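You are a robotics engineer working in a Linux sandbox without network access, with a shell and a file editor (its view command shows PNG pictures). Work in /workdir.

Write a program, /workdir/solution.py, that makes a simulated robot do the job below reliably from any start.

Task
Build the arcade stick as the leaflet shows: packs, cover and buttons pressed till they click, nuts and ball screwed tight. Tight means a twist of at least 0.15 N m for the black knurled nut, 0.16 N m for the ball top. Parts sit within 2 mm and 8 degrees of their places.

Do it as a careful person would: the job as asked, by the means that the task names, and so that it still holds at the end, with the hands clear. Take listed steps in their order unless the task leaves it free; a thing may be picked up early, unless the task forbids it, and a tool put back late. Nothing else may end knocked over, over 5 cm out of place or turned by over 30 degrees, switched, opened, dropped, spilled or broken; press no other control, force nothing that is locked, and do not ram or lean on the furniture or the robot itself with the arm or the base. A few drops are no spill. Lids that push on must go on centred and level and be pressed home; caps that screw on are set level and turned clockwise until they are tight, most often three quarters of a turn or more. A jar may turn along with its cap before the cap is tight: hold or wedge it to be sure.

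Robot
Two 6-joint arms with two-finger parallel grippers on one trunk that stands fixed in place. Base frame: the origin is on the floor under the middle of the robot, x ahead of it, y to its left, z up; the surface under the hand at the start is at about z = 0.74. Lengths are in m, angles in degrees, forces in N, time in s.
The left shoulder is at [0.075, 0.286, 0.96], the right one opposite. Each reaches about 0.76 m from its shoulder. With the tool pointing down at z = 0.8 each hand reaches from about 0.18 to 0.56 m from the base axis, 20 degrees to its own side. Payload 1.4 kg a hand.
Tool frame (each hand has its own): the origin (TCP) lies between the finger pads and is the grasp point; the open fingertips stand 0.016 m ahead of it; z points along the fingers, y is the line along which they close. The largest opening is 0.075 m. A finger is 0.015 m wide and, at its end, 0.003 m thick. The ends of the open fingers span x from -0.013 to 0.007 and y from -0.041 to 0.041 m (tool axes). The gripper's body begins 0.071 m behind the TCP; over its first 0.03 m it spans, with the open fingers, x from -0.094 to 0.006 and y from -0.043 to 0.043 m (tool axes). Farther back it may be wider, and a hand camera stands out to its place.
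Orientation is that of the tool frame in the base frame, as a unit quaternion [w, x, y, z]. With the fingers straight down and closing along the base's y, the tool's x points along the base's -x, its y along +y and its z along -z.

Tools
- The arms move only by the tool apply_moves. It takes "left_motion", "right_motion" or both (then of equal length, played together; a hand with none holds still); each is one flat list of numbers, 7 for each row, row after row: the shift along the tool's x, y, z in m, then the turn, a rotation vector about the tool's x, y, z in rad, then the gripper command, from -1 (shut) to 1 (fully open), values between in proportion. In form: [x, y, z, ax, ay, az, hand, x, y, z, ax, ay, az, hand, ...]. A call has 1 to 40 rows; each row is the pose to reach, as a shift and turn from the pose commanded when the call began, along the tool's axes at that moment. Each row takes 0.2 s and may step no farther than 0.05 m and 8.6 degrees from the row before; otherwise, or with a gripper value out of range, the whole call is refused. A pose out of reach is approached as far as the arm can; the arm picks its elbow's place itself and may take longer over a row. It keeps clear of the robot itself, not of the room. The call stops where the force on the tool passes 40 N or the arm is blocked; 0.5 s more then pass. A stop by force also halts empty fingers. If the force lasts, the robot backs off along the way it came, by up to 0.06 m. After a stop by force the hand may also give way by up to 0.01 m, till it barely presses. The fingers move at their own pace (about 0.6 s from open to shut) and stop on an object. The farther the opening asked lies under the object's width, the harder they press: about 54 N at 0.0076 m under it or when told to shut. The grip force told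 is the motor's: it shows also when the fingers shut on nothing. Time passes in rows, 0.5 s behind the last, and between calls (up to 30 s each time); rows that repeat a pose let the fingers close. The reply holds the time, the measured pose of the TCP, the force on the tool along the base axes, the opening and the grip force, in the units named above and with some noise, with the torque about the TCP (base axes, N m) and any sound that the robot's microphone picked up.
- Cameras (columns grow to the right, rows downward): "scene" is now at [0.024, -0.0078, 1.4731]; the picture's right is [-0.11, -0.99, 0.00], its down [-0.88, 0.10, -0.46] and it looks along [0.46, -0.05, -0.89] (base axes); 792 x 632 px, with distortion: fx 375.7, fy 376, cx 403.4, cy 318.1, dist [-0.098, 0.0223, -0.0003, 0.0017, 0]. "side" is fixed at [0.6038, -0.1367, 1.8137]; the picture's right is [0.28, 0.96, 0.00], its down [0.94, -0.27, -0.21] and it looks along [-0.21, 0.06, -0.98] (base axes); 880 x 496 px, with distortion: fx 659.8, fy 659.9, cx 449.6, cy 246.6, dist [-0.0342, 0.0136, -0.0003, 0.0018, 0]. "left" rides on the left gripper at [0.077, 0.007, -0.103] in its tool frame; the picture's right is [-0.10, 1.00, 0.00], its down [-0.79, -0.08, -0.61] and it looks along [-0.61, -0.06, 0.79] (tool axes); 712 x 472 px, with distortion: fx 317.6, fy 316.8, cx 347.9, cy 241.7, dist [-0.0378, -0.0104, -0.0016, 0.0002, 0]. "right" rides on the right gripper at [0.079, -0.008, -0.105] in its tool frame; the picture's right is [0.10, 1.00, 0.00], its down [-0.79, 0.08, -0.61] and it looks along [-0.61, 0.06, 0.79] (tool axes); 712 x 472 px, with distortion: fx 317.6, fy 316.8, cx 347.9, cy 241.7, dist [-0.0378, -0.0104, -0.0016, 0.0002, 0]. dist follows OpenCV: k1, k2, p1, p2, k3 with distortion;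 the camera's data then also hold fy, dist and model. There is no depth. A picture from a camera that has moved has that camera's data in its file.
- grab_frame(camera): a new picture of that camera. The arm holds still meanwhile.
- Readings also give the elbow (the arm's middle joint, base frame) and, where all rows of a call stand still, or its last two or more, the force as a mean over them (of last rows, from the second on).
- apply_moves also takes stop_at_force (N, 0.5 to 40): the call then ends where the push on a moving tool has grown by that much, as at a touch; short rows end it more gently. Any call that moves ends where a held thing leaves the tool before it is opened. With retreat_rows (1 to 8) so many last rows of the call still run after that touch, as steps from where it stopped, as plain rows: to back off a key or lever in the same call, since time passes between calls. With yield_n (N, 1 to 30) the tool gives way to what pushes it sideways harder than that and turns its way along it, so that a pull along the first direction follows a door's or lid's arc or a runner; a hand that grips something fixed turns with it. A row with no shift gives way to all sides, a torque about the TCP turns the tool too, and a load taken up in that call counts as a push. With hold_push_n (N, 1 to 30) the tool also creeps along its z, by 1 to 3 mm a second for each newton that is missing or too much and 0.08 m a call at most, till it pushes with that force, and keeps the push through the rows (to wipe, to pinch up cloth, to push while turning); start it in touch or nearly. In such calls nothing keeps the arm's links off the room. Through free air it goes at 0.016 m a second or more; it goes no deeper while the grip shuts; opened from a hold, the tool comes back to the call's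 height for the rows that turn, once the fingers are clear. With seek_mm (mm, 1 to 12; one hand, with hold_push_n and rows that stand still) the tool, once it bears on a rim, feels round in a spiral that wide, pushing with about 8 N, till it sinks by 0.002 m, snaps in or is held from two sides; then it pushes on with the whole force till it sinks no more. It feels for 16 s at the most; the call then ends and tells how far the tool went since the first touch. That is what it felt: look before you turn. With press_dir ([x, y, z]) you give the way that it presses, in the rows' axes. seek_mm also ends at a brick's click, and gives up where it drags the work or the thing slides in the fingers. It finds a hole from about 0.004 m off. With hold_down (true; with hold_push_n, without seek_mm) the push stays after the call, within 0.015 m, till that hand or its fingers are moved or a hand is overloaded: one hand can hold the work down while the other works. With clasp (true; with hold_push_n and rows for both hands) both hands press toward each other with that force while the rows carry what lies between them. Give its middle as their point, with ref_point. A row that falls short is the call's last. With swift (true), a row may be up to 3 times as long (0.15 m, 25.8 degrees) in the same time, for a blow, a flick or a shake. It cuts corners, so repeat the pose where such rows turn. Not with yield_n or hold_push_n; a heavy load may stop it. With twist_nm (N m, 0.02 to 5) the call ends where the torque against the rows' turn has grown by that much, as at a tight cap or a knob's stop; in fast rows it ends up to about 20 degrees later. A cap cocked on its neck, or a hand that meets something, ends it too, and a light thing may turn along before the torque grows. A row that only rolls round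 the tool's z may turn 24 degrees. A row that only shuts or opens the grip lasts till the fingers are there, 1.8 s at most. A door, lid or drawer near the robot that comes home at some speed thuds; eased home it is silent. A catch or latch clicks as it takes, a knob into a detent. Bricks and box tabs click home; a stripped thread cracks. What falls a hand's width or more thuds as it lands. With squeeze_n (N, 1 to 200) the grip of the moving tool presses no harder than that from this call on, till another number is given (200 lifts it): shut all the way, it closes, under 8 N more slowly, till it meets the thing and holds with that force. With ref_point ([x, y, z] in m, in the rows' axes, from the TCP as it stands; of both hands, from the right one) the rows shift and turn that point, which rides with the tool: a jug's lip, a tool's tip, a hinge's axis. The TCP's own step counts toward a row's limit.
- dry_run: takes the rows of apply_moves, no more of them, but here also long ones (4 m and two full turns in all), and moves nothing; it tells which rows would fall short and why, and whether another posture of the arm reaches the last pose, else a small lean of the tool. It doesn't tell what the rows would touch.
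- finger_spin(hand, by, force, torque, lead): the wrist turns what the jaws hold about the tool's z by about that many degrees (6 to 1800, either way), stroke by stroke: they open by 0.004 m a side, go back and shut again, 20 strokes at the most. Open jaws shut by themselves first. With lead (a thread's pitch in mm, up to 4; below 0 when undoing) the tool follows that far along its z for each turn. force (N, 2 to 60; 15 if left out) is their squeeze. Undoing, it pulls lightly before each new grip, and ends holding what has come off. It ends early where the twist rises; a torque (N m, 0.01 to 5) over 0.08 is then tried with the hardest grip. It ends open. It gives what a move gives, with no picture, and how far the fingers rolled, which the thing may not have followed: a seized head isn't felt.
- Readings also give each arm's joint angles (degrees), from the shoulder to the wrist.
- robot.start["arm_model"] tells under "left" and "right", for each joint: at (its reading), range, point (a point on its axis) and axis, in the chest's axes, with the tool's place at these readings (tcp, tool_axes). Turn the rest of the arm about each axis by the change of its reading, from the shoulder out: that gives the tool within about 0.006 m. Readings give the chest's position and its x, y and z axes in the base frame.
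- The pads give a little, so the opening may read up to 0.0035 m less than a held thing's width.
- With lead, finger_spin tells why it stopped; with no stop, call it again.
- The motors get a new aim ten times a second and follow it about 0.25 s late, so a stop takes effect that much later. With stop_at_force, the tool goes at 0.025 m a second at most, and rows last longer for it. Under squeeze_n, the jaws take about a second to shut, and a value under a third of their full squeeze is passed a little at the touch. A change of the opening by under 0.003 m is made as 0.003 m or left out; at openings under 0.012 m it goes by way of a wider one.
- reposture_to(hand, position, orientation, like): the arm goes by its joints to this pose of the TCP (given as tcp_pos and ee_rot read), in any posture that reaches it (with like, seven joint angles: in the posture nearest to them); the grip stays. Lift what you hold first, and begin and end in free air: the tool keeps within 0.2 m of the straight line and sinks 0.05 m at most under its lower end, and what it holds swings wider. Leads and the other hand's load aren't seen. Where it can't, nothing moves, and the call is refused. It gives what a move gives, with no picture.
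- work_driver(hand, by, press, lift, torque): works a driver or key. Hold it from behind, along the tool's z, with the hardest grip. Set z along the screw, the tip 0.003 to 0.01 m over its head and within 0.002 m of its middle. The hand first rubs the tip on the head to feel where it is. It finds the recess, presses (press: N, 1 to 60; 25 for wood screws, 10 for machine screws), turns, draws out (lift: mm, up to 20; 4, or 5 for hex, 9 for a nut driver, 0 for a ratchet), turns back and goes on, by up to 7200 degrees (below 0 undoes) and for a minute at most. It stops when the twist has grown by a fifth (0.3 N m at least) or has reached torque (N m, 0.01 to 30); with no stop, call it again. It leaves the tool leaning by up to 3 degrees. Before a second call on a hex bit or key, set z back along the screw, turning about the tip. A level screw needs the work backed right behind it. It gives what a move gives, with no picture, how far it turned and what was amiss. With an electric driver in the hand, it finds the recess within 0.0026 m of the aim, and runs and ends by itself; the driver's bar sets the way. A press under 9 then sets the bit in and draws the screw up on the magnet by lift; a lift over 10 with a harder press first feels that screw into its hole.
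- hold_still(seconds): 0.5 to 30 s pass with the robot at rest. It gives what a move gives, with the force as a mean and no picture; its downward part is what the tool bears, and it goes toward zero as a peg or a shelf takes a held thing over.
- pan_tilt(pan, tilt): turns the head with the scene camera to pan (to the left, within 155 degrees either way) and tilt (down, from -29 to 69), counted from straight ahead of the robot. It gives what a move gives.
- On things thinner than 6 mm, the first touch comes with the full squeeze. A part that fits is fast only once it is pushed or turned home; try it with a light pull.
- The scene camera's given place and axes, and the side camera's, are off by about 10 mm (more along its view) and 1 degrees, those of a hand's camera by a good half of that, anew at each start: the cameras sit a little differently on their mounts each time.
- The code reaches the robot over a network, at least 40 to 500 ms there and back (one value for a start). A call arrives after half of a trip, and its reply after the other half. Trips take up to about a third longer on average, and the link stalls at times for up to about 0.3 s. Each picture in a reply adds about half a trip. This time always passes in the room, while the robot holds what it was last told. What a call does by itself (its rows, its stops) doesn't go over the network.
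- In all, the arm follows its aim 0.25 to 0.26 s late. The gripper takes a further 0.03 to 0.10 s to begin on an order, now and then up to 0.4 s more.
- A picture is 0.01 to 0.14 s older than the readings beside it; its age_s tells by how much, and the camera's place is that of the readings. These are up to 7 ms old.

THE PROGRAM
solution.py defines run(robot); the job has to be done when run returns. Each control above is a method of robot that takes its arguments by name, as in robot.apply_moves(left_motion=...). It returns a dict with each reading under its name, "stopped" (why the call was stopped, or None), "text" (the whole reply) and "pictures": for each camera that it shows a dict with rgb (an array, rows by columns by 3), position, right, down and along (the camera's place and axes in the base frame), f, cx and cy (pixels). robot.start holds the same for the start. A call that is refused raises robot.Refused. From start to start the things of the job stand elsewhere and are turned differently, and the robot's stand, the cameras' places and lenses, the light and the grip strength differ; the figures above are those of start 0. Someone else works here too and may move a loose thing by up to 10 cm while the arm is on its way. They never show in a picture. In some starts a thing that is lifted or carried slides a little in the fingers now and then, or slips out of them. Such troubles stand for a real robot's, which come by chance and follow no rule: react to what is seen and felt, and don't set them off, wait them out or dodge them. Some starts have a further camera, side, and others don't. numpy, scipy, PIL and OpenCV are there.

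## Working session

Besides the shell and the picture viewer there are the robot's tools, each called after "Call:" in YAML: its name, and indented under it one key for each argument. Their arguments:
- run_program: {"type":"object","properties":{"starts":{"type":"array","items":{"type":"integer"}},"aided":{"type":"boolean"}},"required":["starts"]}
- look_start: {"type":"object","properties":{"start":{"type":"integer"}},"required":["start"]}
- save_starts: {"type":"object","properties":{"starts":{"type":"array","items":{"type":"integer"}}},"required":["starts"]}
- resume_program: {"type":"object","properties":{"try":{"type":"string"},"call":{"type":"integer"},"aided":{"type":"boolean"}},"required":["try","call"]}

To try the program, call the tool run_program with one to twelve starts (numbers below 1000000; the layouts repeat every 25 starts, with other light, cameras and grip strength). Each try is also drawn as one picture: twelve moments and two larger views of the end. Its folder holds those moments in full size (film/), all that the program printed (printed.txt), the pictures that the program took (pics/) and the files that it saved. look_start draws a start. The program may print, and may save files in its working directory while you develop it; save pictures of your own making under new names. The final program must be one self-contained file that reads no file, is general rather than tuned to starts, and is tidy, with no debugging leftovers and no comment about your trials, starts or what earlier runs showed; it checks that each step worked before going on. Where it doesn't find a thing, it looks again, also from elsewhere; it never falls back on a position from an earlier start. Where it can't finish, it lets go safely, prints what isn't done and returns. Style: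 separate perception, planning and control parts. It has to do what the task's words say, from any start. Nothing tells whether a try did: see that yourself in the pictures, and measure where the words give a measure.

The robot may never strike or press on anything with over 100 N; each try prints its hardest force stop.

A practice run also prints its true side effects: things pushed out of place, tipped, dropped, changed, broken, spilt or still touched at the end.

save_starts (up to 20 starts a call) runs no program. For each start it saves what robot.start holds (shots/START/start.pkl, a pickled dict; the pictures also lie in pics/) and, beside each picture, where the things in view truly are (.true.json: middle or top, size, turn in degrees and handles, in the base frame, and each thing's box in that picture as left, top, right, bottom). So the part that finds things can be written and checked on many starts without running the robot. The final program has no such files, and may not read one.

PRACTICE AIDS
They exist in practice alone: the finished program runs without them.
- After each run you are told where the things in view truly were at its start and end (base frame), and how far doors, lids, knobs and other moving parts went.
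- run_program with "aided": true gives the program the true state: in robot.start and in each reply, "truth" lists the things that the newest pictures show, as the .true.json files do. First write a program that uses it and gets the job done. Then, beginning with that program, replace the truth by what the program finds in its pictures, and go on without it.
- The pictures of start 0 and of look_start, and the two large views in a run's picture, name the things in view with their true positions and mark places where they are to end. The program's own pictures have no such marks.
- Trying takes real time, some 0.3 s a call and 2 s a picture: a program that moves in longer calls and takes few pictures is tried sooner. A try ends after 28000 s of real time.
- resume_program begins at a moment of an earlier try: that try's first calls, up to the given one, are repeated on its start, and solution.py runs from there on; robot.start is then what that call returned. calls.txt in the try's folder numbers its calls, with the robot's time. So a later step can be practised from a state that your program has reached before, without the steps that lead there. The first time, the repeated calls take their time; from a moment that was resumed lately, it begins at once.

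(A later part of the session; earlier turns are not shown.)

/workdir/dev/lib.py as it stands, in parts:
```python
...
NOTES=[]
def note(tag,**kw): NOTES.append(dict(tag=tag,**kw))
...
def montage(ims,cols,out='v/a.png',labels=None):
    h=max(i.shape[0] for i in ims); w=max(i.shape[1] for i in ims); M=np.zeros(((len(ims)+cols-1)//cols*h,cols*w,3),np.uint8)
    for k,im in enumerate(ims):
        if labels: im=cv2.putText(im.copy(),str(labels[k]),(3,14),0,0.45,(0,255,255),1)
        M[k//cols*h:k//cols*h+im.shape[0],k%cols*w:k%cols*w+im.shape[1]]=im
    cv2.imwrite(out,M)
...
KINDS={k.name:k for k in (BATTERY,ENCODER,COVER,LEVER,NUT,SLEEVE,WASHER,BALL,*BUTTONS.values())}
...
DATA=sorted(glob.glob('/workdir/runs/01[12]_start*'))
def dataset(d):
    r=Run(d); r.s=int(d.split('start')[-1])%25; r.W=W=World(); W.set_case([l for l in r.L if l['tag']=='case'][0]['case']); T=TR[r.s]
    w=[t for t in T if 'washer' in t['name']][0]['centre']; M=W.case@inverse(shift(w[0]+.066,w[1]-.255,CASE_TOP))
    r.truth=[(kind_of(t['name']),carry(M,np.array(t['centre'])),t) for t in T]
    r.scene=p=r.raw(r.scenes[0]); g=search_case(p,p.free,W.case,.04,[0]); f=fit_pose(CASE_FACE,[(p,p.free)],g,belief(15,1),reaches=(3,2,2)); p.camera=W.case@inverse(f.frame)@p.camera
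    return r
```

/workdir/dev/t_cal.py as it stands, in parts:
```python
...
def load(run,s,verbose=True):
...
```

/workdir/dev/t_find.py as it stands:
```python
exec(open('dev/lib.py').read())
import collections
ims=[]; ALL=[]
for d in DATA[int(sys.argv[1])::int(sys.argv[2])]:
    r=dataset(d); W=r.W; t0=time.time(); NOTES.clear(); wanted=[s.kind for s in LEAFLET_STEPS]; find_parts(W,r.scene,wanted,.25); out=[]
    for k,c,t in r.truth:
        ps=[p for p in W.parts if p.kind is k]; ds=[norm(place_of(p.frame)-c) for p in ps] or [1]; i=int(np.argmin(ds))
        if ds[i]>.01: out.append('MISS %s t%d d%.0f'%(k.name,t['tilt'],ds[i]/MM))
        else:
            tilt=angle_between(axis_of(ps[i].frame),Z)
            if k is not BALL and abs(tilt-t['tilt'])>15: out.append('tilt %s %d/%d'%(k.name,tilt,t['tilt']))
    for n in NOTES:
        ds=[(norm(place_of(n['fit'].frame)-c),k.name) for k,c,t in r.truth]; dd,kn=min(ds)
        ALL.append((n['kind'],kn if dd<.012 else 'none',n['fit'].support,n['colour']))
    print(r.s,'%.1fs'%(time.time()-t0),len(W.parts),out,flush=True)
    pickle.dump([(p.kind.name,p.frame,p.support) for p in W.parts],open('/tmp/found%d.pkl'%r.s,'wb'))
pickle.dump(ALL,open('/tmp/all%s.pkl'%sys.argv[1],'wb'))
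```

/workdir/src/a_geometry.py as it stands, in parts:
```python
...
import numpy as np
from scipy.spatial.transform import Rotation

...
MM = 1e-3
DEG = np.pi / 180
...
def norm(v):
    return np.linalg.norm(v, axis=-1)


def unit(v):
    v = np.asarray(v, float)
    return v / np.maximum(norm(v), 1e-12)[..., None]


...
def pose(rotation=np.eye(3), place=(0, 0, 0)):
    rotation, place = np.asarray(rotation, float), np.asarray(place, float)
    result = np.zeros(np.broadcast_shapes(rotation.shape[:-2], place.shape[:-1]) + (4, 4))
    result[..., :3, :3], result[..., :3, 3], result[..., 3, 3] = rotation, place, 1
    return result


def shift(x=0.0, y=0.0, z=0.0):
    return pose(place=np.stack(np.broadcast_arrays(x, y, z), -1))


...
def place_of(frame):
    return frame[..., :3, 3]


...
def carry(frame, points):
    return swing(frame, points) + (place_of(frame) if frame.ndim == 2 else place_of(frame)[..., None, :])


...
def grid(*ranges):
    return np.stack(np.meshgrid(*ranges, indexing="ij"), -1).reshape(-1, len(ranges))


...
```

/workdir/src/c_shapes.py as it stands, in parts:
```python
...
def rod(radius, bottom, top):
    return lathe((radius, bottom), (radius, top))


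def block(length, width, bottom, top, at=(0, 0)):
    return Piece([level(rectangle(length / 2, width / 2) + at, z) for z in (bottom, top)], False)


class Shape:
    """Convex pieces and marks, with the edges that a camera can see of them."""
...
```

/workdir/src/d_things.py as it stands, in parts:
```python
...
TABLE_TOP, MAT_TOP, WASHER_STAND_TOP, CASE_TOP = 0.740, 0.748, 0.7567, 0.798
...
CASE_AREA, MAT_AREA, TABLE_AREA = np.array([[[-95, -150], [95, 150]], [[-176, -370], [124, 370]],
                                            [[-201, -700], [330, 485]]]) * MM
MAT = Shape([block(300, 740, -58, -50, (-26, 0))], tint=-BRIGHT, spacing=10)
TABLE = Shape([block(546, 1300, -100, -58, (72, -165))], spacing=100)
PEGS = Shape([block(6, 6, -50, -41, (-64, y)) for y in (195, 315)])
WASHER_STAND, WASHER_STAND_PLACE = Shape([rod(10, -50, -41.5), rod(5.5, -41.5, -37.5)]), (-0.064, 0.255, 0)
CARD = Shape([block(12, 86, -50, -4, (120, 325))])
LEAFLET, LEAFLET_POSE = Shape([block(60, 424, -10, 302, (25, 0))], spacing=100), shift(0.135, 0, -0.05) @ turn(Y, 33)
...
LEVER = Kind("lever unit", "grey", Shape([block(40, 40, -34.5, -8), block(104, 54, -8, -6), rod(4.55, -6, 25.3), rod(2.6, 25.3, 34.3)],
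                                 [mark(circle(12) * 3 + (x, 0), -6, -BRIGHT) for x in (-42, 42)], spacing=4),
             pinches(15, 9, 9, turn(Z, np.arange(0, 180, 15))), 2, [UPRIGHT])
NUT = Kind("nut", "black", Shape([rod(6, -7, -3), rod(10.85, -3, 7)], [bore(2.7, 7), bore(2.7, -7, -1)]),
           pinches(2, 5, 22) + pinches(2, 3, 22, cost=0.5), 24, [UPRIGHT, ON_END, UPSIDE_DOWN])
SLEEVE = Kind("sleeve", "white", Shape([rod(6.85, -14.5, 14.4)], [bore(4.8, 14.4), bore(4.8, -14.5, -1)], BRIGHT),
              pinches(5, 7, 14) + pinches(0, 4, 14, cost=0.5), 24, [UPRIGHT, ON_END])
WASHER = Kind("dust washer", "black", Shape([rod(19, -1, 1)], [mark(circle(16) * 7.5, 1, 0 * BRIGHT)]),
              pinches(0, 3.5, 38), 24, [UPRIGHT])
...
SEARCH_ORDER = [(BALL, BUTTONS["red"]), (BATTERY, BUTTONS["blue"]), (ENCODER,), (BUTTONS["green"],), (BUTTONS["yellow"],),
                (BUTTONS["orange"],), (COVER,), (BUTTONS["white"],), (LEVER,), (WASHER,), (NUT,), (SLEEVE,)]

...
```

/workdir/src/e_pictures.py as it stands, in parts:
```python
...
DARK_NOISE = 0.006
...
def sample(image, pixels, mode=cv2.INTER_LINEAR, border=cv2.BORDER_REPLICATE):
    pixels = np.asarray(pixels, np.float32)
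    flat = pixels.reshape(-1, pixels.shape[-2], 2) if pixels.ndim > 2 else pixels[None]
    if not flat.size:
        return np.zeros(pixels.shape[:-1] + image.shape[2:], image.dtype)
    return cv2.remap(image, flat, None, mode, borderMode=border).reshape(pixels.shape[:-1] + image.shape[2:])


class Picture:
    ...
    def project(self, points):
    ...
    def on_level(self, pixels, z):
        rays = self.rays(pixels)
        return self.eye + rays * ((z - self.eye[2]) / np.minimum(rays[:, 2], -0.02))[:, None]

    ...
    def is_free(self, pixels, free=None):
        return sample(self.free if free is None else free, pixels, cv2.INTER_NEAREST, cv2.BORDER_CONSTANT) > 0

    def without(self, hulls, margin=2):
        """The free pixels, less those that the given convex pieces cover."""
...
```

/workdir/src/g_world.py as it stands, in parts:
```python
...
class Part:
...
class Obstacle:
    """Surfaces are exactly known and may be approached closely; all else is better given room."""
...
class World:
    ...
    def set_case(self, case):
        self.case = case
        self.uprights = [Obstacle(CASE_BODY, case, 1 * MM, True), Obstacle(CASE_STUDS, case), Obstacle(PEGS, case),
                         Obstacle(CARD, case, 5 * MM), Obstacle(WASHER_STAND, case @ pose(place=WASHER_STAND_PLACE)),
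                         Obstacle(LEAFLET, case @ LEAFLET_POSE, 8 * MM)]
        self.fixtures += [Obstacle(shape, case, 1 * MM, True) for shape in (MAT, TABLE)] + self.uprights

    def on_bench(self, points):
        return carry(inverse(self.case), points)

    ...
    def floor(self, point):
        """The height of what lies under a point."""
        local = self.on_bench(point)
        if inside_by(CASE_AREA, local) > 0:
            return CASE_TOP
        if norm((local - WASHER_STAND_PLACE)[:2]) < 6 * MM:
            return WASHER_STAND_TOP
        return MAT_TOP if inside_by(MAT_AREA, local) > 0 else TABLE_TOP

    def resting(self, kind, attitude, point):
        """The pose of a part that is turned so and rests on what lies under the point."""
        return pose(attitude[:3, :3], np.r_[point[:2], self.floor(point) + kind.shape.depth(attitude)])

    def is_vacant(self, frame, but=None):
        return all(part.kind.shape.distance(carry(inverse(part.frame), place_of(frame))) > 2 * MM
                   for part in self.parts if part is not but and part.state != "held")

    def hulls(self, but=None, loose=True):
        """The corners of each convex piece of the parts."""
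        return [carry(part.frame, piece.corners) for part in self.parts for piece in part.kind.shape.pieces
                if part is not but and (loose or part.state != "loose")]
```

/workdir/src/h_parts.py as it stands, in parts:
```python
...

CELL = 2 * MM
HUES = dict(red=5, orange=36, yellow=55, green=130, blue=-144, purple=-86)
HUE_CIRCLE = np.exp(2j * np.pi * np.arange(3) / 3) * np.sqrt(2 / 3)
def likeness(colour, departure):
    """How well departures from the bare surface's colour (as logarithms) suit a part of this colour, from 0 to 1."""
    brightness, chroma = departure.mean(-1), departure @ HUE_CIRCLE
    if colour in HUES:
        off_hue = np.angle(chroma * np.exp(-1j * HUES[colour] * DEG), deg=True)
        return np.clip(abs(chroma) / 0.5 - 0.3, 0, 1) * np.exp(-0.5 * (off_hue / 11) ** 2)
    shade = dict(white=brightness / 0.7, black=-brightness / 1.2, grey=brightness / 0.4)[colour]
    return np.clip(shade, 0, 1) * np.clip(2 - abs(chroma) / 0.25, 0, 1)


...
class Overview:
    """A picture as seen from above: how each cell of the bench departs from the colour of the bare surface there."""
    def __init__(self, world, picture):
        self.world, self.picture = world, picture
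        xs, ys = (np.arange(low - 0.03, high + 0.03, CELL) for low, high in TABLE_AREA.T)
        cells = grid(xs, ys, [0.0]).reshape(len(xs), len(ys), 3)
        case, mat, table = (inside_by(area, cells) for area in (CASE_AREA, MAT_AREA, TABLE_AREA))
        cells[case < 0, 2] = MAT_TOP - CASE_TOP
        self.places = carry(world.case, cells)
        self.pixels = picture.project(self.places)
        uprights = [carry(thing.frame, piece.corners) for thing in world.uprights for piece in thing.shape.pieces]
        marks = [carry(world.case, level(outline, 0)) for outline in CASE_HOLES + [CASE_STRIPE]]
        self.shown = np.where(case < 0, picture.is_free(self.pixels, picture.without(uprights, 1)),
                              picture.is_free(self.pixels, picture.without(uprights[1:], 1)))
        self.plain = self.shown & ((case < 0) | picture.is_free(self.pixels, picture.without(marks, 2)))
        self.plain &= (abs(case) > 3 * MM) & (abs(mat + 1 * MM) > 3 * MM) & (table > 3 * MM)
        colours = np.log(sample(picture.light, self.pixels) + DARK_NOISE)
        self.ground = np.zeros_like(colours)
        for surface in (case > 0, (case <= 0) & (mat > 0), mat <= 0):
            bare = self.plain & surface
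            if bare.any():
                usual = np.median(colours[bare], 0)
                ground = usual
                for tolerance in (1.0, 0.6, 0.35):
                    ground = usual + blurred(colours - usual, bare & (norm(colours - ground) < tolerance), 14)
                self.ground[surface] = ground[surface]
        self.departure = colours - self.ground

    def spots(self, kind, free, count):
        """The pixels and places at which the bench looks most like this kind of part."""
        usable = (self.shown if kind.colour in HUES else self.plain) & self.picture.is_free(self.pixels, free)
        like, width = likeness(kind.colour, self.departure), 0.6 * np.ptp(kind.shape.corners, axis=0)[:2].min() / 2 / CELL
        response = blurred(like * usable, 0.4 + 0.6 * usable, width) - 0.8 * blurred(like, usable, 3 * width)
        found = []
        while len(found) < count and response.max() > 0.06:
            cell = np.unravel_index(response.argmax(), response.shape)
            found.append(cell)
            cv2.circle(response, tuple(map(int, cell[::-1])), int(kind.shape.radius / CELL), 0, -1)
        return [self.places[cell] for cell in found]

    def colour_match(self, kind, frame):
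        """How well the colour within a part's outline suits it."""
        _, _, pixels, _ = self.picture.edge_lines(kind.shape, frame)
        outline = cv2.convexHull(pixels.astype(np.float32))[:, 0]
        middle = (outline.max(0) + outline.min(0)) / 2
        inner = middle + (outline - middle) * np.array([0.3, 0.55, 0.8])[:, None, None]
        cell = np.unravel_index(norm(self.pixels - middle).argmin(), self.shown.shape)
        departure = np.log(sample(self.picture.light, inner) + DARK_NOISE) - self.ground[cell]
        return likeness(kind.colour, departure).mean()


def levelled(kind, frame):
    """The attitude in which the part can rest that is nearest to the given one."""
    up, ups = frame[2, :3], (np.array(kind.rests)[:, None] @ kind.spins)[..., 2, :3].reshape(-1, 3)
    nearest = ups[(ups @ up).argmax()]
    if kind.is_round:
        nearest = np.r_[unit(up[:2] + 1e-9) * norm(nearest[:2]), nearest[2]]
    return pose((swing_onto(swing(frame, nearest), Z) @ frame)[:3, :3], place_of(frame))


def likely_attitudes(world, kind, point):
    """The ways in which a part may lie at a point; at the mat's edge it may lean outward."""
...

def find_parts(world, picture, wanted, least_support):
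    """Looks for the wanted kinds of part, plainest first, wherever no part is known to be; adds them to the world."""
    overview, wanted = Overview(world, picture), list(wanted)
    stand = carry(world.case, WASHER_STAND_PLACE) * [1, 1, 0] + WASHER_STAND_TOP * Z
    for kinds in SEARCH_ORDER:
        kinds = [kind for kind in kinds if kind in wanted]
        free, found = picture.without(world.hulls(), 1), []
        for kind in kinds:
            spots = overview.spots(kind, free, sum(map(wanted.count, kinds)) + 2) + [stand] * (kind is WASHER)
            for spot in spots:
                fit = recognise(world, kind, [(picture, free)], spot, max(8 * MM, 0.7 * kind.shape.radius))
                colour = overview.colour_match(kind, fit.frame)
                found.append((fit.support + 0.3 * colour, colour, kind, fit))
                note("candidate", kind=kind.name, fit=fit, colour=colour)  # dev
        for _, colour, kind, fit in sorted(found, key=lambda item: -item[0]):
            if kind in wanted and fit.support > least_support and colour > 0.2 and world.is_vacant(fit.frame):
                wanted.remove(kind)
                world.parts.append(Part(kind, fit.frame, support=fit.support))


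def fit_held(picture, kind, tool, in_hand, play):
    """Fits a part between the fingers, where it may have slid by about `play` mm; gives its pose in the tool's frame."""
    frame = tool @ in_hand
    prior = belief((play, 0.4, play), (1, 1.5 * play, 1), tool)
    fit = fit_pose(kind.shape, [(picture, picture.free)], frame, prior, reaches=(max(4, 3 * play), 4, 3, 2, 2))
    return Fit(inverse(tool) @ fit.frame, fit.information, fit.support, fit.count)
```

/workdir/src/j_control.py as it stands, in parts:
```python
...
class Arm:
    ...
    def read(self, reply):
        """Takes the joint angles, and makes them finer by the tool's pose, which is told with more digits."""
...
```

```bash
cd /workdir && python3 - <<'EOF'
s=open('src/h_parts.py').read()
a=s.index("    def colour_match("); b=s.index("def levelled(")
s=s[:a]+'''
class Patch:
    """A finer look at an overview round one spot, for matching silhouettes against the colour of a kind of part."""

    def __init__(self, overview, kind, free, spot, reach):
        self.world, self.picture, self.kind, self.spot = overview.world, overview.picture, kind, spot
        self.cell = 1 * MM if kind.shape.radius < 0.04 else 2 * MM
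        self.half = int((1.5 * kind.shape.radius + reach + 2 * RING) / self.cell)
        self.reach, steps = int(reach / self.cell), np.arange(-self.half, self.half + 1) * self.cell
        places = spot + grid(steps, steps, [0.0]).reshape(len(steps), len(steps), 3)
        pixels, cells = self.picture.project(places), ((self.world.on_bench(places) - overview.corner) / CELL)[..., 1::-1]
        departure = np.log(sample(self.picture.light, pixels) + DARK_NOISE) - sample(overview.ground, cells, cv2.INTER_NEAREST)
        self.usable = (self.picture.is_free(pixels, free) & self.picture.is_free(cells, overview.usable(kind))).astype(np.float32)
        self.like = likeness(kind.colour, departure).astype(np.float32) * self.usable

    def flattened(self, points):
        """Where the lines of sight through points meet the level of the spot."""
        eye = self.picture.eye
        return eye + (points - eye) * ((self.spot[2] - eye[2]) / (points[..., 2:] - eye[2]))

    def lifted(self, place, z):
        eye = self.picture.eye
        return eye + (place - eye) * (z - eye[2]) / (place[2] - eye[2])

    def scores(self, frame, reach):
        """By how much the colour suits the part better inside its silhouette than round it, for each shift."""
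        half = self.half - reach
        inside = np.zeros((2 * half + 1,) * 2, np.uint8)
        for piece in self.kind.shape.pieces:
            cells = (self.flattened(carry(frame, piece.corners)) - self.spot)[:, 1::-1] / self.cell + half
            middle = cells.mean(0)
            outline = cv2.convexHull(np.round((cells - 0.4 * unit(cells - middle)) * 16).astype(np.int32))
            cv2.fillConvexPoly(inside, outline, 1, shift=4)
        ring = cv2.dilate(inside, cv2.getStructuringElement(cv2.MORPH_ELLIPSE, (2 * int(RING / self.cell) + 1,) * 2)) - inside
        means = [cv2.matchTemplate(self.like, mask, cv2.TM_CCORR)
                 / np.maximum(cv2.matchTemplate(self.usable, mask, cv2.TM_CCORR), least * mask.sum() + 1)
                 for mask, least in ((inside.astype(np.float32), 0.75), (ring.astype(np.float32), 0.4))]
        return means[0] - means[1]

    def match(self, attitude):
        """The best score of the part in this attitude, and its pose."""
        height = self.world.resting(self.kind, attitude, self.spot)[2, 3]
        scores = self.scores(pose(attitude[:3, :3], self.lifted(self.spot, height)), self.reach)
        place = self.spot + np.r_[np.subtract(np.unravel_index(scores.argmax(), scores.shape), self.reach), 0] * self.cell
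        height = self.world.resting(self.kind, attitude, self.lifted(place, height))[2, 3]
        return scores.max(), pose(attitude[:3, :3], self.lifted(place, height))

    def matches(self):
        """Scores and poses, best first. Upright is likeliest."""
        attitudes = likely_attitudes(self.world, self.kind, self.lifted(self.spot, self.spot[2] + 5 * MM))
        found = [(score - 0.04 * (frame[2, 2] < 0.999) - 0.02 * (frame[2, 2] < -0.5), frame) for score, frame in map(self.match, attitudes)]
        return sorted(found, key=lambda item: -item[0])


'''+s[b:]
s=s.replace("CELL = 2 * MM\n","CELL, RING = 2 * MM, 4 * MM\n")
s=s.replace("        cells[case < 0, 2] =","        self.corner = cells[0, 0].copy()\n        cells[case < 0, 2] =")
s=s.replace("    def spots(self","    def usable(self, kind):\n        return (self.shown if kind.colour in HUES else self.plain).astype(np.uint8)\n\n    def spots(self")
s=s.replace("usable = (self.shown if kind.colour in HUES else self.plain) & self.picture","usable = self.usable(kind) & self.picture")
s=s.replace("dict(white=brightness / 0.7, black=-brightness / 1.2, grey=brightness / 0.4)[colour]","dict(white=brightness / 0.5, black=-brightness / 1.1 - 0.2, grey=brightness / 0.3)[colour]")
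a=s.index("def find_parts("); b=s.index("def fit_held(")
s=s[:a]+'''def find_parts(world, picture, wanted, least_score):
    """Looks for the wanted kinds of part, plainest first, wherever no part is known to be; adds them to the world."""
    overview = Overview(world, picture)
    stand = picture.on_level(picture.project(world.washer_place), MAT_TOP)[0]
    for kinds in SEARCH_ORDER:
        missing = [kind for kind in wanted if kind in kinds]
        if not missing:
            continue
        free = picture.without(world.hulls(), 1)
        spots = overview.spots(missing[0], free, len(missing) + 4) + [stand] * (WASHER in kinds)
        best = {kind: [Patch(overview, kind, free, spot, 8 * MM + kind.shape.radius / 2).matches()[0] for spot in spots]
                for kind in set(missing)}
        note("candidates", best=best)  # dev
        scores = np.array([[score for score, _ in best[kind]] for kind in missing])
        for row, column in zip(*linear_sum_assignment(-scores)):
            score, frame = best[missing[row]][column]
            if score > least_score and world.is_vacant(frame):
                world.parts.append(Part(missing[row], frame, support=score))


'''+s[b:]
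open('src/h_parts.py','w').write(s)
s=open('src/a_geometry.py').read()
s=s.replace("from scipy.spatial","from scipy.optimize import linear_sum_assignment\nfrom scipy.spatial")
open('src/a_geometry.py','w').write(s)
s=open('src/g_world.py').read()
s=s.replace("        self.case = case\n","        self.case, self.washer_place = case, carry(case, WASHER_STAND_PLACE) * [1, 1, 0] + WASHER_STAND_TOP * Z\n")
open('src/g_world.py','w').write(s)
s=open('dev/t_find.py').read()
a=s.index("    for n in NOTES"); b=s.index("    print(r.s")
s=s[:a]+'''    for n in NOTES:
        for k,v in n['best'].items():
            for sc,fr in v:
                dd,kn=min((norm(place_of(fr)-c),kk.name) for kk,c,t in r.truth); ALL.append((k.name,kn if dd<.012 else 'none',sc))
'''+s[b:]
s=s.replace("wanted,.25","wanted,.15")
open('dev/t_find.py','w').write(s)
EOF
cat > dev/p2.sh <<'EOF'
export OMP_NUM_THREADS=1 OPENBLAS_NUM_THREADS=1; s=$1; shift; (python3 $s 0 2 "$@" > /tmp/o0 2>&1 & python3 $s 1 2 "$@" > /tmp/o1 2>&1; wait); sort -s -n -k1,1 /tmp/o0 /tmp/o1
EOF
cat > dev/t_all.py <<'EOF'
import pickle,collections,numpy as np
A=pickle.load(open('/tmp/all0.pkl','rb'))+pickle.load(open('/tmp/all1.pkl','rb')); C=collections.defaultdict(list)
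for k,t,s in A: C[k,t].append(s)
for k in sorted({k for k,t in C}): print(k,' | '.join('%s n%d %s'%('TRUE' if t==k else t,len(v),np.round(np.percentile(v,[0,10,50,90,100]),2)) for (kk,t),v in sorted(C.items(),key=lambda x:x[0][1]!=k) if kk==k and (len(v)>2 or max(v)>.3)))
EOF
bash dev/p2.sh dev/t_find.py; python3 dev/t_all.py
```

```text
0 8.8s 17 ['MISS sleeve t0 d669', 'MISS dust washer t0 d887', 'tilt battery pack 0/20', 'MISS white button t0 d20', 'tilt white button 85/0', 'MISS red button t0 d238']
2 9.4s 17 ['MISS sleeve t0 d889', 'MISS dust washer t0 d541', 'tilt battery pack 0/21', 'MISS nut t14 d165', 'tilt white button 85/0', 'tilt white button 85/0', 'MISS red button t21 d230', 'MISS yellow button t0 d95', 'tilt green button 0/23']
3 9.1s 17 ['MISS sleeve t0 d884', 'MISS dust washer t0 d859', 'MISS ball top t0 d388', 'tilt white button 85/0', 'tilt white button 85/0']
4 9.5s 16 ['MISS sleeve t0 d1064', 'MISS dust washer t0 d875', 'MISS battery pack t0 d704', 'MISS encoder t0 d11', 'MISS ball top t0 d602', 'tilt white button 85/0', 'tilt white button 85/0', 'MISS red button t0 d599']
5 8.1s 18 ['MISS sleeve t0 d851', 'MISS dust washer t0 d153', 'MISS nut t15 d139', 'MISS ball top t78 d854', 'MISS red button t85 d855', 'tilt yellow button 45/0', 'MISS green button t0 d261']
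6 8.7s 17 ['MISS sleeve t90 d1087', 'MISS dust washer t0 d953', 'MISS nut t0 d94', 'MISS ball top t0 d739', 'MISS orange button t0 d12', 'tilt white button 85/0', 'MISS red button t85 d147', 'MISS yellow button t0 d155']
7 9.0s 16 ['MISS sleeve t0 d970', 'MISS dust washer t0 d98', 'MISS battery pack t0 d740', 'MISS nut t0 d502', 'MISS ball top t33 d801', 'MISS orange button t0 d694', 'tilt white button 85/0', 'MISS red button t0 d1000', 'tilt yellow button 85/0', 'MISS green button t0 d303']
8 9.6s 16 ['MISS sleeve t0 d518', 'MISS dust washer t0 d879', 'MISS ball top t0 d678', 'MISS white button t0 d11', 'tilt white button 85/0', 'MISS red button t0 d1000', 'MISS yellow button t0 d235']
9 8.7s 17 ['MISS dust washer t0 d205', 'MISS nut t90 d472', 'tilt white button 85/0', 'MISS red button t0 d1000', 'tilt yellow button 0/20', 'MISS green button t0 d143']
10 8.8s 16 ['MISS sleeve t0 d870', 'MISS dust washer t0 d934', 'tilt nut 0/43', 'MISS ball top t0 d604', 'tilt white button 85/0', 'tilt white button 85/0', 'MISS red button t85 d1000', 'MISS green button t0 d207']
11 8.9s 16 ['MISS sleeve t0 d855', 'MISS dust washer t0 d161', 'tilt encoder 0/25', 'tilt nut 0/47', 'MISS nut t0 d81', 'tilt white button 85/0', 'tilt white button 85/0', 'MISS red button t0 d1000']
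12 9.0s 16 ['MISS dust washer t0 d951', 'tilt nut 0/50', 'tilt nut 0/51', 'tilt white button 85/0', 'tilt orange button 85/0', 'tilt white button 85/0', 'MISS red button t0 d1000', 'MISS yellow button t0 d97']
13 8.9s 17 ['MISS dust washer t0 d954', 'MISS battery pack t0 d12', 'tilt encoder 0/19', 'MISS nut t0 d193', 'MISS white button t0 d19', 'tilt white button 85/0', 'tilt red button 45/0', 'tilt yellow button 0/45']
14 9.5s 17 ['MISS sleeve t0 d876', 'MISS dust washer t0 d874', 'MISS battery pack t0 d614', 'MISS ball top t0 d451', 'MISS white button t0 d19', 'MISS white button t0 d11', 'MISS red button t0 d446', 'tilt yellow button 0/20', 'tilt blue button 0/21']
15 8.7s 17 ['MISS sleeve t0 d960', 'MISS dust washer t0 d288', 'MISS nut t0 d64', 'tilt white button 44/0', 'MISS white button t0 d19', 'tilt yellow button 85/0', 'tilt blue button 0/22']
16 8.9s 17 ['MISS sleeve t0 d997', 'MISS dust washer t0 d940', 'tilt battery pack 0/16', 'MISS ball top t0 d231', 'tilt white button 85/0', 'tilt white button 85/0', 'MISS red button t0 d88', 'MISS green button t21 d229']
17 9.0s 17 ['MISS dust washer t0 d350', 'MISS nut t0 d44', 'MISS ball top t0 d529', 'tilt white button 85/0', 'MISS orange button t0 d12', 'MISS white button t0 d11', 'MISS red button t0 d593', 'MISS green button t0 d245']
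18 7.9s 16 ['MISS sleeve t90 d1090', 'MISS dust washer t0 d119', 'MISS battery pack t0 d647', 'tilt encoder 0/17', 'MISS nut t0 d362', 'MISS ball top t0 d355', 'MISS red button t0 d357', 'MISS yellow button t0 d237']
19 8.6s 18 ['MISS sleeve t0 d555', 'MISS dust washer t0 d931', 'tilt nut 0/27', 'tilt nut 0/43', 'MISS ball top t0 d725', 'tilt white button 85/0', 'tilt white button 85/0', 'MISS red button t85 d726', 'MISS yellow button t0 d105']
20 8.6s 17 ['MISS sleeve t0 d981', 'MISS dust washer t0 d208', 'MISS nut t0 d215', 'MISS ball top t0 d499', 'tilt white button 85/0', 'MISS red button t0 d100']
21 8.8s 15 ['MISS dust washer t0 d278', 'tilt battery pack 0/16', 'MISS nut t0 d389', 'MISS ball top t0 d514', 'tilt white button 85/0', 'tilt white button 85/0', 'MISS red button t85 d1000']
22 9.4s 16 ['MISS sleeve t0 d927', 'MISS dust washer t0 d909', 'MISS ball top t0 d649', 'MISS white button t0 d20', 'tilt white button 85/0', 'MISS red button t0 d1000', 'tilt yellow button 85/0']
23 8.5s 16 ['MISS dust washer t0 d202', 'MISS battery pack t0 d10', 'MISS nut t46 d54', 'MISS ball top t0 d435', 'tilt white button 85/0', 'MISS orange button t0 d12', 'MISS red button t0 d187']
24 9.6s 16 ['MISS sleeve t0 d769', 'MISS dust washer t0 d184', 'MISS battery pack t0 d700', 'MISS nut t90 d112', 'MISS ball top t0 d705', 'tilt white button 85/0', 'MISS green button t0 d313', 'MISS blue button t21 d83']
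ball top TRUE n55 [0.53 0.55 0.6  0.7  0.75] | red button n59 [0.57 0.58 0.62 0.72 0.78] | none n54 [0.53 0.57 0.61 0.67 0.71]
battery pack TRUE n62 [0.3  0.53 0.65 0.71 0.74] | blue button n34 [0.51 0.53 0.55 0.62 0.68] | none n67 [0.05 0.06 0.58 0.63 0.66]
bay cover TRUE n48 [0.62 0.67 0.82 0.87 0.9 ] | none n72 [0.09 0.12 0.29 0.59 0.74]
blue button TRUE n35 [0.43 0.57 0.76 0.79 0.81] | battery pack n35 [0.26 0.34 0.46 0.59 0.7 ] | none n93 [0.04 0.1  0.51 0.77 0.8 ]
dust washer TRUE n28 [0.17 0.2  0.27 0.35 0.37] | none n88 [0.11 0.16 0.37 0.42 0.47] | nut n28 [0.28 0.35 0.41 0.47 0.55]
encoder TRUE n83 [0.36 0.48 0.58 0.61 0.63] | none n3 [0.04 0.04 0.05 0.05 0.05]
green button TRUE n77 [0.62 0.75 0.8  0.83 0.84] | none n67 [0.55 0.72 0.8  0.83 0.86]
lever unit TRUE n43 [0.4  0.52 0.73 0.89 0.92] | none n77 [0.09 0.13 0.17 0.24 0.37]
nut TRUE n41 [0.54 0.66 0.78 0.82 0.87] | none n103 [0.2  0.29 0.39 0.64 0.68]
orange button TRUE n22 [0.61 0.61 0.64 0.7  0.71] | none n98 [0.22 0.25 0.29 0.39 0.63]
red button TRUE n59 [0.59 0.61 0.67 0.75 0.78] | none n54 [0.57 0.61 0.65 0.72 0.74] | ball top n55 [0.59 0.62 0.67 0.72 0.77]
sleeve TRUE n19 [0.21 0.36 0.48 0.7  0.76] | none n101 [0.09 0.36 0.51 0.6  0.71]
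white button TRUE n43 [0.39 0.68 0.75 0.79 0.81] | none n101 [0.24 0.31 0.42 0.47 0.74]
yellow button TRUE n65 [0.5  0.56 0.61 0.67 0.69] | none n79 [0.51 0.54 0.58 0.64 0.74]
```

```bash
cd /workdir && python3 - <<'EOF'
s=open('src/h_parts.py').read()
s=s.replace("HUES = dict(red=5, orange=36, yellow=55, green=130, blue=-144, purple=-86)","HUES = dict(red=(5, 2.3), orange=(36, 2.2), yellow=(55, 2.2), green=(130, 1.35), blue=(-144, 1.3), purple=(-86, 0.65))")
s=s.replace("""        off_hue = np.angle(chroma * np.exp(-1j * HUES[colour] * DEG), deg=True)
        return np.clip(abs(chroma) / 0.5 - 0.3, 0, 1) * np.exp(-0.5 * (off_hue / 11) ** 2)
""","""        hue, strength = HUES[colour]
        off_hue = np.angle(chroma * np.exp(-1j * hue * DEG), deg=True)
        return np.clip(2.5 * abs(chroma) / strength - 0.5, 0, 1) * np.exp(-(off_hue / 15) ** 4)
""")
a=s.index("        found = []\n        while len(found) < count"); b=s.index("class Patch")
s=s[:a]+'''        peaks = np.argwhere((response >= cv2.dilate(response, np.ones((7, 7)))) & (response > 0.06))
        found = []
        for place in self.places[tuple(peaks[np.argsort(-response[tuple(peaks.T)])].T)]:
            if len(found) < count and all(norm(place - other) > 1.3 * kind.shape.radius for other in found):
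                found.append(place)
        return found


'''+s[b:]
s=s.replace("8 * MM + kind.shape.radius / 2","5 * MM + kind.shape.radius ** 2 / 0.11")
open('src/h_parts.py','w').write(s)
EOF
bash dev/p2.sh dev/t_find.py | sed "s/'tilt[^']*',\? \?//g"; python3 dev/t_all.py
cat > dev/t_show.py <<'EOF'
exec(open('dev/lib.py').read())
ims=[]
for s in map(int,sys.argv[1:]):
    d=[d for d in DATA if int(d[-3:])%25==s][0]; r=dataset(d); p=r.scene; F=pickle.load(open('/tmp/found%d.pkl'%s,'rb'))
    c=p.project(place_of(r.W.case)); sc=1.3; x0,y0=int(c[0]-260),int(c[1]-120); im=cv2.warpAffine(p.rgb[...,::-1].copy(),np.array([[sc,0,-x0*sc],[0,sc,-y0*sc]]),(750,340),flags=cv2.INTER_CUBIC)
    for n,fr,su in F:
        u=(p.project(carry(fr,KINDS[n].shape.corners))-[x0,y0])*sc; cv2.polylines(im,[cv2.convexHull(u.round().astype(np.int32))],True,(255,0,255),1); cv2.putText(im,n[:3]+'%d'%(su*100),tuple(map(int,u.max(0))),0,.35,(0,255,255))
    ims.append(im)
montage(ims,2)
EOF
python3 dev/t_show.py 0 2 4 7 14 24
```

```text
0 4.4s 20 ['MISS sleeve t0 d670', 'MISS dust washer t0 d90', 'MISS encoder t0 d12', 'MISS nut t0 d411', 'MISS white button t0 d20', ]
2 4.2s 20 ['MISS sleeve t0 d889', 'MISS dust washer t0 d541', 'MISS nut t14 d165', ]
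3 4.4s 20 ['MISS sleeve t0 d884', 'MISS dust washer t0 d948', 'MISS ball top t0 d388', ]
4 5.0s 20 ['MISS sleeve t0 d1063', 'MISS dust washer t0 d955', 'MISS battery pack t0 d13', ]
5 4.5s 20 ['MISS sleeve t0 d850', 'MISS dust washer t0 d153', 'MISS nut t15 d139']
6 4.2s 20 ['MISS sleeve t90 d1087', 'MISS dust washer t0 d953', 'MISS orange button t0 d12', ]
7 4.5s 20 ['MISS sleeve t0 d970', 'MISS dust washer t0 d98', 'MISS nut t0 d502', 'MISS yellow button t0 d12']
8 4.4s 20 ['MISS sleeve t0 d524', 'MISS dust washer t0 d127', 'MISS nut t0 d164', 'MISS white button t0 d11', ]
9 4.4s 20 ['MISS dust washer t0 d205', 'MISS nut t90 d472', ]
10 4.5s 20 ['MISS sleeve t0 d870', 'MISS dust washer t0 d214', 'MISS nut t43 d111', ]
11 4.5s 20 ['MISS sleeve t0 d853', 'MISS dust washer t0 d161', 'MISS nut t0 d81', ]
12 4.5s 20 ['MISS dust washer t0 d950', ]
13 4.5s 20 ['MISS dust washer t0 d954', 'MISS ball top t0 d443', 'MISS white button t0 d19', 'MISS red button t0 d237', ]
14 4.9s 20 ['MISS sleeve t0 d877', 'MISS dust washer t0 d954', 'MISS ball top t0 d361', 'MISS white button t0 d19', 'MISS white button t0 d11', ]
15 4.4s 20 ['MISS sleeve t0 d960', 'MISS dust washer t0 d288', 'MISS nut t0 d64', 'MISS white button t0 d19', ]
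16 4.4s 20 ['MISS sleeve t0 d997', 'MISS dust washer t0 d941', ]
17 4.3s 20 ['MISS dust washer t0 d350', 'MISS nut t0 d44', 'MISS orange button t0 d12', 'MISS white button t0 d11']
18 4.9s 20 ['MISS sleeve t90 d1090', 'MISS dust washer t0 d117', 'MISS nut t0 d125']
19 4.2s 20 ['MISS sleeve t0 d555', 'MISS dust washer t0 d123', 'MISS nut t43 d71', ]
20 4.4s 20 ['MISS sleeve t0 d980', 'MISS dust washer t0 d208', 'MISS nut t0 d215', ]
21 4.4s 20 ['MISS dust washer t0 d278', 'MISS nut t0 d278', ]
22 4.4s 20 ['MISS sleeve t0 d926', 'MISS dust washer t0 d462', 'MISS nut t0 d200', 'MISS white button t0 d20', ]
23 4.1s 20 ['MISS dust washer t0 d202', 'MISS nut t46 d54', 'MISS orange button t0 d11']
24 4.2s 20 ['MISS sleeve t0 d768', 'MISS dust washer t0 d184', 'MISS nut t90 d112', ]
ball top TRUE n24 [0.71 0.83 0.87 0.88 0.89] | red button n24 [0.75 0.78 0.82 0.86 0.88] | none n49 [0.05 0.15 0.21 0.86 0.88]
battery pack TRUE n24 [0.21 0.52 0.68 0.74 0.79] | blue button n23 [0.54 0.54 0.55 0.62 0.72] | none n28 [0.15 0.54 0.59 0.65 0.69]
bay cover TRUE n25 [0.62 0.72 0.82 0.87 0.9 ] | none n94 [0.04 0.1  0.2  0.48 0.71]
blue button TRUE n24 [0.77 0.81 0.85 0.86 0.87] | battery pack n15 [0.46 0.52 0.61 0.65 0.7 ] | none n36 [0.1  0.51 0.83 0.87 0.88]
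dust washer TRUE n39 [0.13 0.19 0.27 0.35 0.37] | none n58 [0.06 0.14 0.3  0.43 0.55] | nut n47 [0.28 0.36 0.42 0.49 0.55]
encoder TRUE n23 [0.62 0.66 0.72 0.74 0.76] | none n2 [0.05 0.1  0.3  0.5  0.54]
green button TRUE n24 [0.77 0.8  0.84 0.86 0.87] | none n24 [0.55 0.7  0.83 0.86 0.86]
lever unit TRUE n24 [0.4  0.52 0.69 0.88 0.92] | none n96 [0.09 0.12 0.16 0.22 0.38]
nut TRUE n31 [0.54 0.66 0.78 0.82 0.84] | none n113 [0.14 0.19 0.32 0.46 0.66]
orange button TRUE n23 [0.61 0.71 0.78 0.82 0.82] | none n94 [0.03 0.05 0.1  0.16 0.76]
red button TRUE n24 [0.72 0.75 0.84 0.86 0.88] | none n48 [0.12 0.15 0.46 0.85 0.88] | ball top n24 [0.72 0.76 0.8  0.83 0.85]
sleeve TRUE n21 [0.21 0.35 0.46 0.64 0.71] | none n99 [0.06 0.11 0.46 0.58 0.65]
white button TRUE n43 [0.39 0.68 0.75 0.79 0.81] | none n97 [0.19 0.26 0.39 0.46 0.74] | sleeve n4 [0.11 0.13 0.29 0.41 0.41]
yellow button TRUE n24 [0.77 0.78 0.82 0.85 0.86] | none n24 [0.78 0.79 0.81 0.83 0.84]
```

View /workdir/v/a.png

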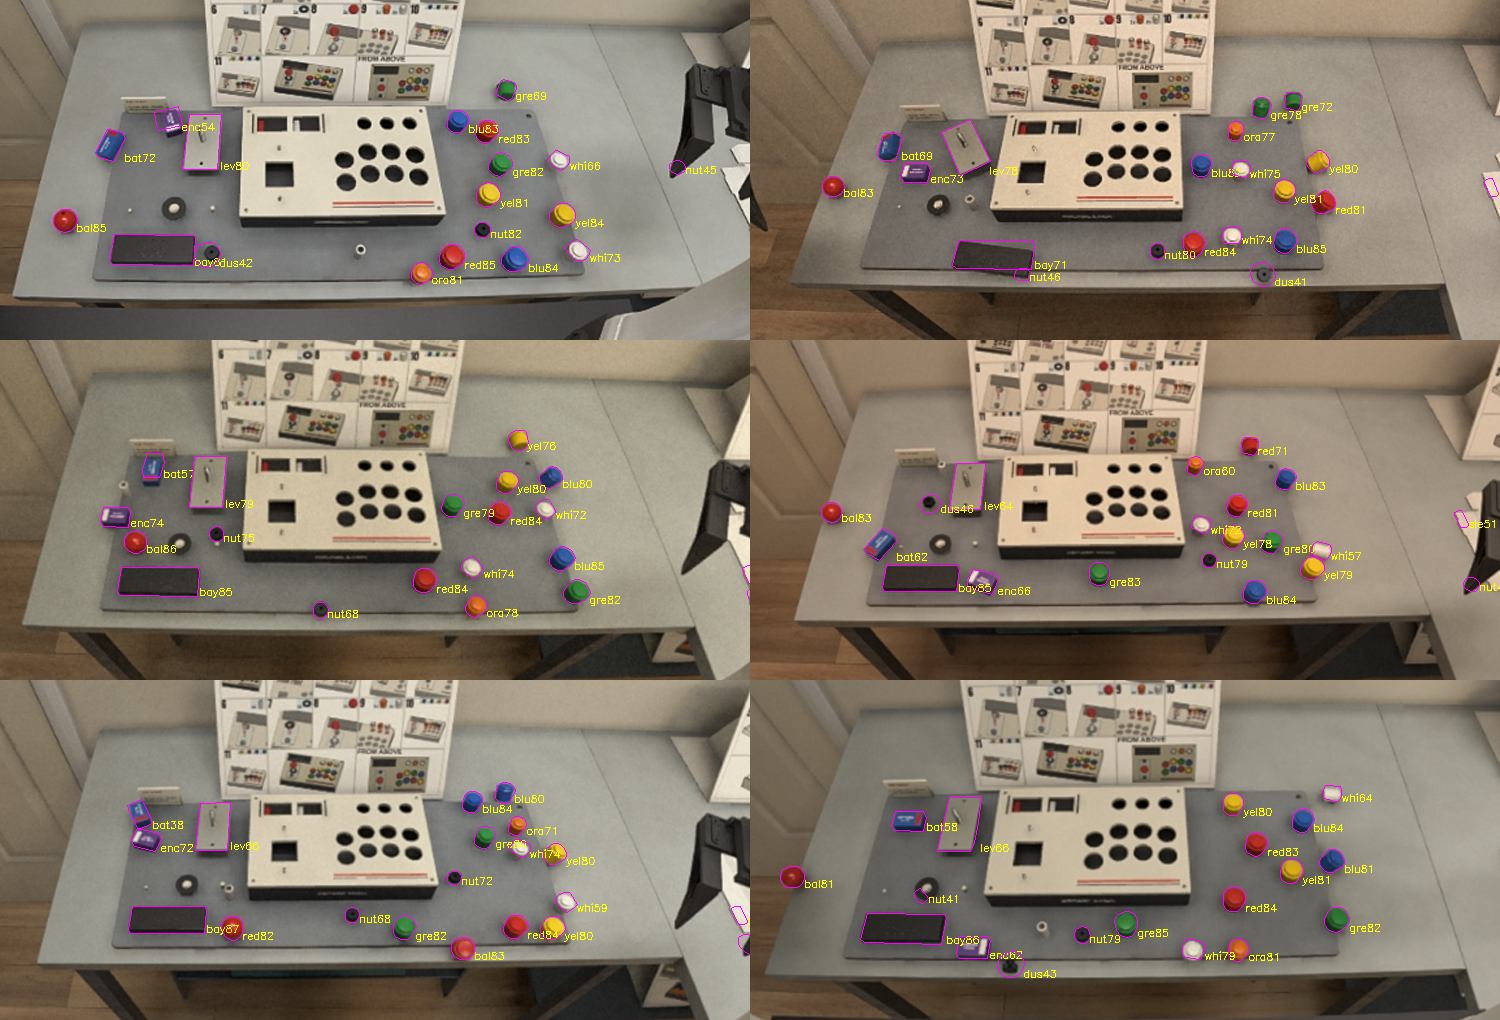

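```bash
cd /workdir && python3 - <<'EOF'
s=open('src/d_things.py').read()
s=s.replace("[[-201, -700], [330, 485]]","[[-201, -555], [330, 485]]")
s=s.replace('''PEGS = Shape([block(6, 6, -50, -41, (-64, y)) for y in (195, 315)])
WASHER_STAND, WASHER_STAND_PLACE = Shape([rod(10, -50, -41.5), rod(5.5, -41.5, -37.5)]), (-0.064, 0.255, 0)
''','''PEGS = Shape([block(6, 6, -50, -41, (-64, y)) for y in (195, 315)])
STAND_FOOT, STAND_PIN, STAND_POSE = Shape([rod(10, -50, -41.5)]), Shape([rod(5.5, -41.5, -37.5)]), shift(-0.064, 0.255)
''')
s=s.replace("(LEVER,), (WASHER,), (NUT,), (SLEEVE,)]","(LEVER,), (NUT, WASHER), (SLEEVE,)]")
open('src/d_things.py','w').write(s)
s=open('src/g_world.py').read()
s=s.replace("carry(case, WASHER_STAND_PLACE) * [1, 1, 0]","place_of(case @ STAND_POSE) * [1, 1, 0]")
s=s.replace("Obstacle(WASHER_STAND, case @ pose(place=WASHER_STAND_PLACE)),","Obstacle(STAND_PIN, case @ STAND_POSE),")
s=s.replace("for shape in (MAT, TABLE)] + self.uprights","for shape in (MAT, TABLE)]\n        self.fixtures += [Obstacle(STAND_FOOT, case @ STAND_POSE)] + self.uprights")
s=s.replace("norm((local - WASHER_STAND_PLACE)[:2])","norm((point - self.washer_place)[:2])")
open('src/g_world.py','w').write(s)
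s=open('src/h_parts.py').read()
s=s.replace("    stand = picture.on_level(picture.project(world.washer_place), MAT_TOP)[0]\n","")
s=s.replace("len(missing) + 4) + [stand] * (WASHER in kinds)","len(missing) + 4)")
open('src/h_parts.py','w').write(s)
EOF
bash dev/p2.sh dev/t_find.py | sed "s/'tilt[^']*',\? \?//g"; python3 dev/t_all.py | grep -E "^(sleeve|nut|dust|white)"
```

```text
0 4.5s 20 ['MISS encoder t0 d12', 'MISS white button t0 d20', ]
2 4.4s 20 []
3 4.3s 20 ['MISS ball top t0 d388', ]
4 5.0s 20 ['MISS battery pack t0 d13', ]
5 4.4s 20 []
6 4.3s 19 ['MISS sleeve t90 d1000', 'MISS orange button t0 d12', ]
7 4.7s 20 ['MISS yellow button t0 d12']
8 4.8s 20 ['MISS sleeve t0 d521', 'MISS white button t0 d11', ]
9 4.7s 20 []
10 4.7s 20 []
11 4.4s 20 []
12 4.6s 20 []
13 4.2s 20 ['MISS ball top t0 d443', 'MISS white button t0 d19', 'MISS red button t0 d237', ]
14 4.7s 20 ['MISS sleeve t0 d12', 'MISS ball top t0 d361', 'MISS white button t0 d19', 'MISS white button t0 d11', ]
15 3.8s 20 ['MISS white button t0 d19', ]
16 3.9s 20 []
17 4.1s 20 ['MISS orange button t0 d12', 'MISS white button t0 d11']
18 5.0s 20 ['MISS battery pack t0 d651', ]
19 3.8s 20 ['MISS sleeve t0 d555', ]
20 4.0s 20 ['MISS sleeve t0 d629', 'MISS white button t85 d314', ]
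21 4.1s 20 []
22 4.4s 20 ['MISS white button t0 d19', ]
23 4.1s 20 ['MISS orange button t0 d11']
24 4.4s 20 []
dust washer TRUE n25 [0.44 0.47 0.55 0.65 0.68] | nut n46 [0.28 0.36 0.42 0.49 0.54] | none n97 [0.08 0.1  0.18 0.32 0.49]
nut TRUE n48 [0.54 0.66 0.79 0.82 0.87] | dust washer n5 [0.33 0.34 0.35 0.38 0.39] | none n115 [0.11 0.16 0.26 0.38 0.52]
sleeve TRUE n21 [0.23 0.36 0.45 0.65 0.71] | none n99 [0.06 0.08 0.11 0.49 0.67]
white button TRUE n43 [0.39 0.68 0.75 0.78 0.8 ] | none n86 [0.08 0.13 0.37 0.44 0.73] | sleeve n15 [0.13 0.16 0.29 0.4  0.41]
```

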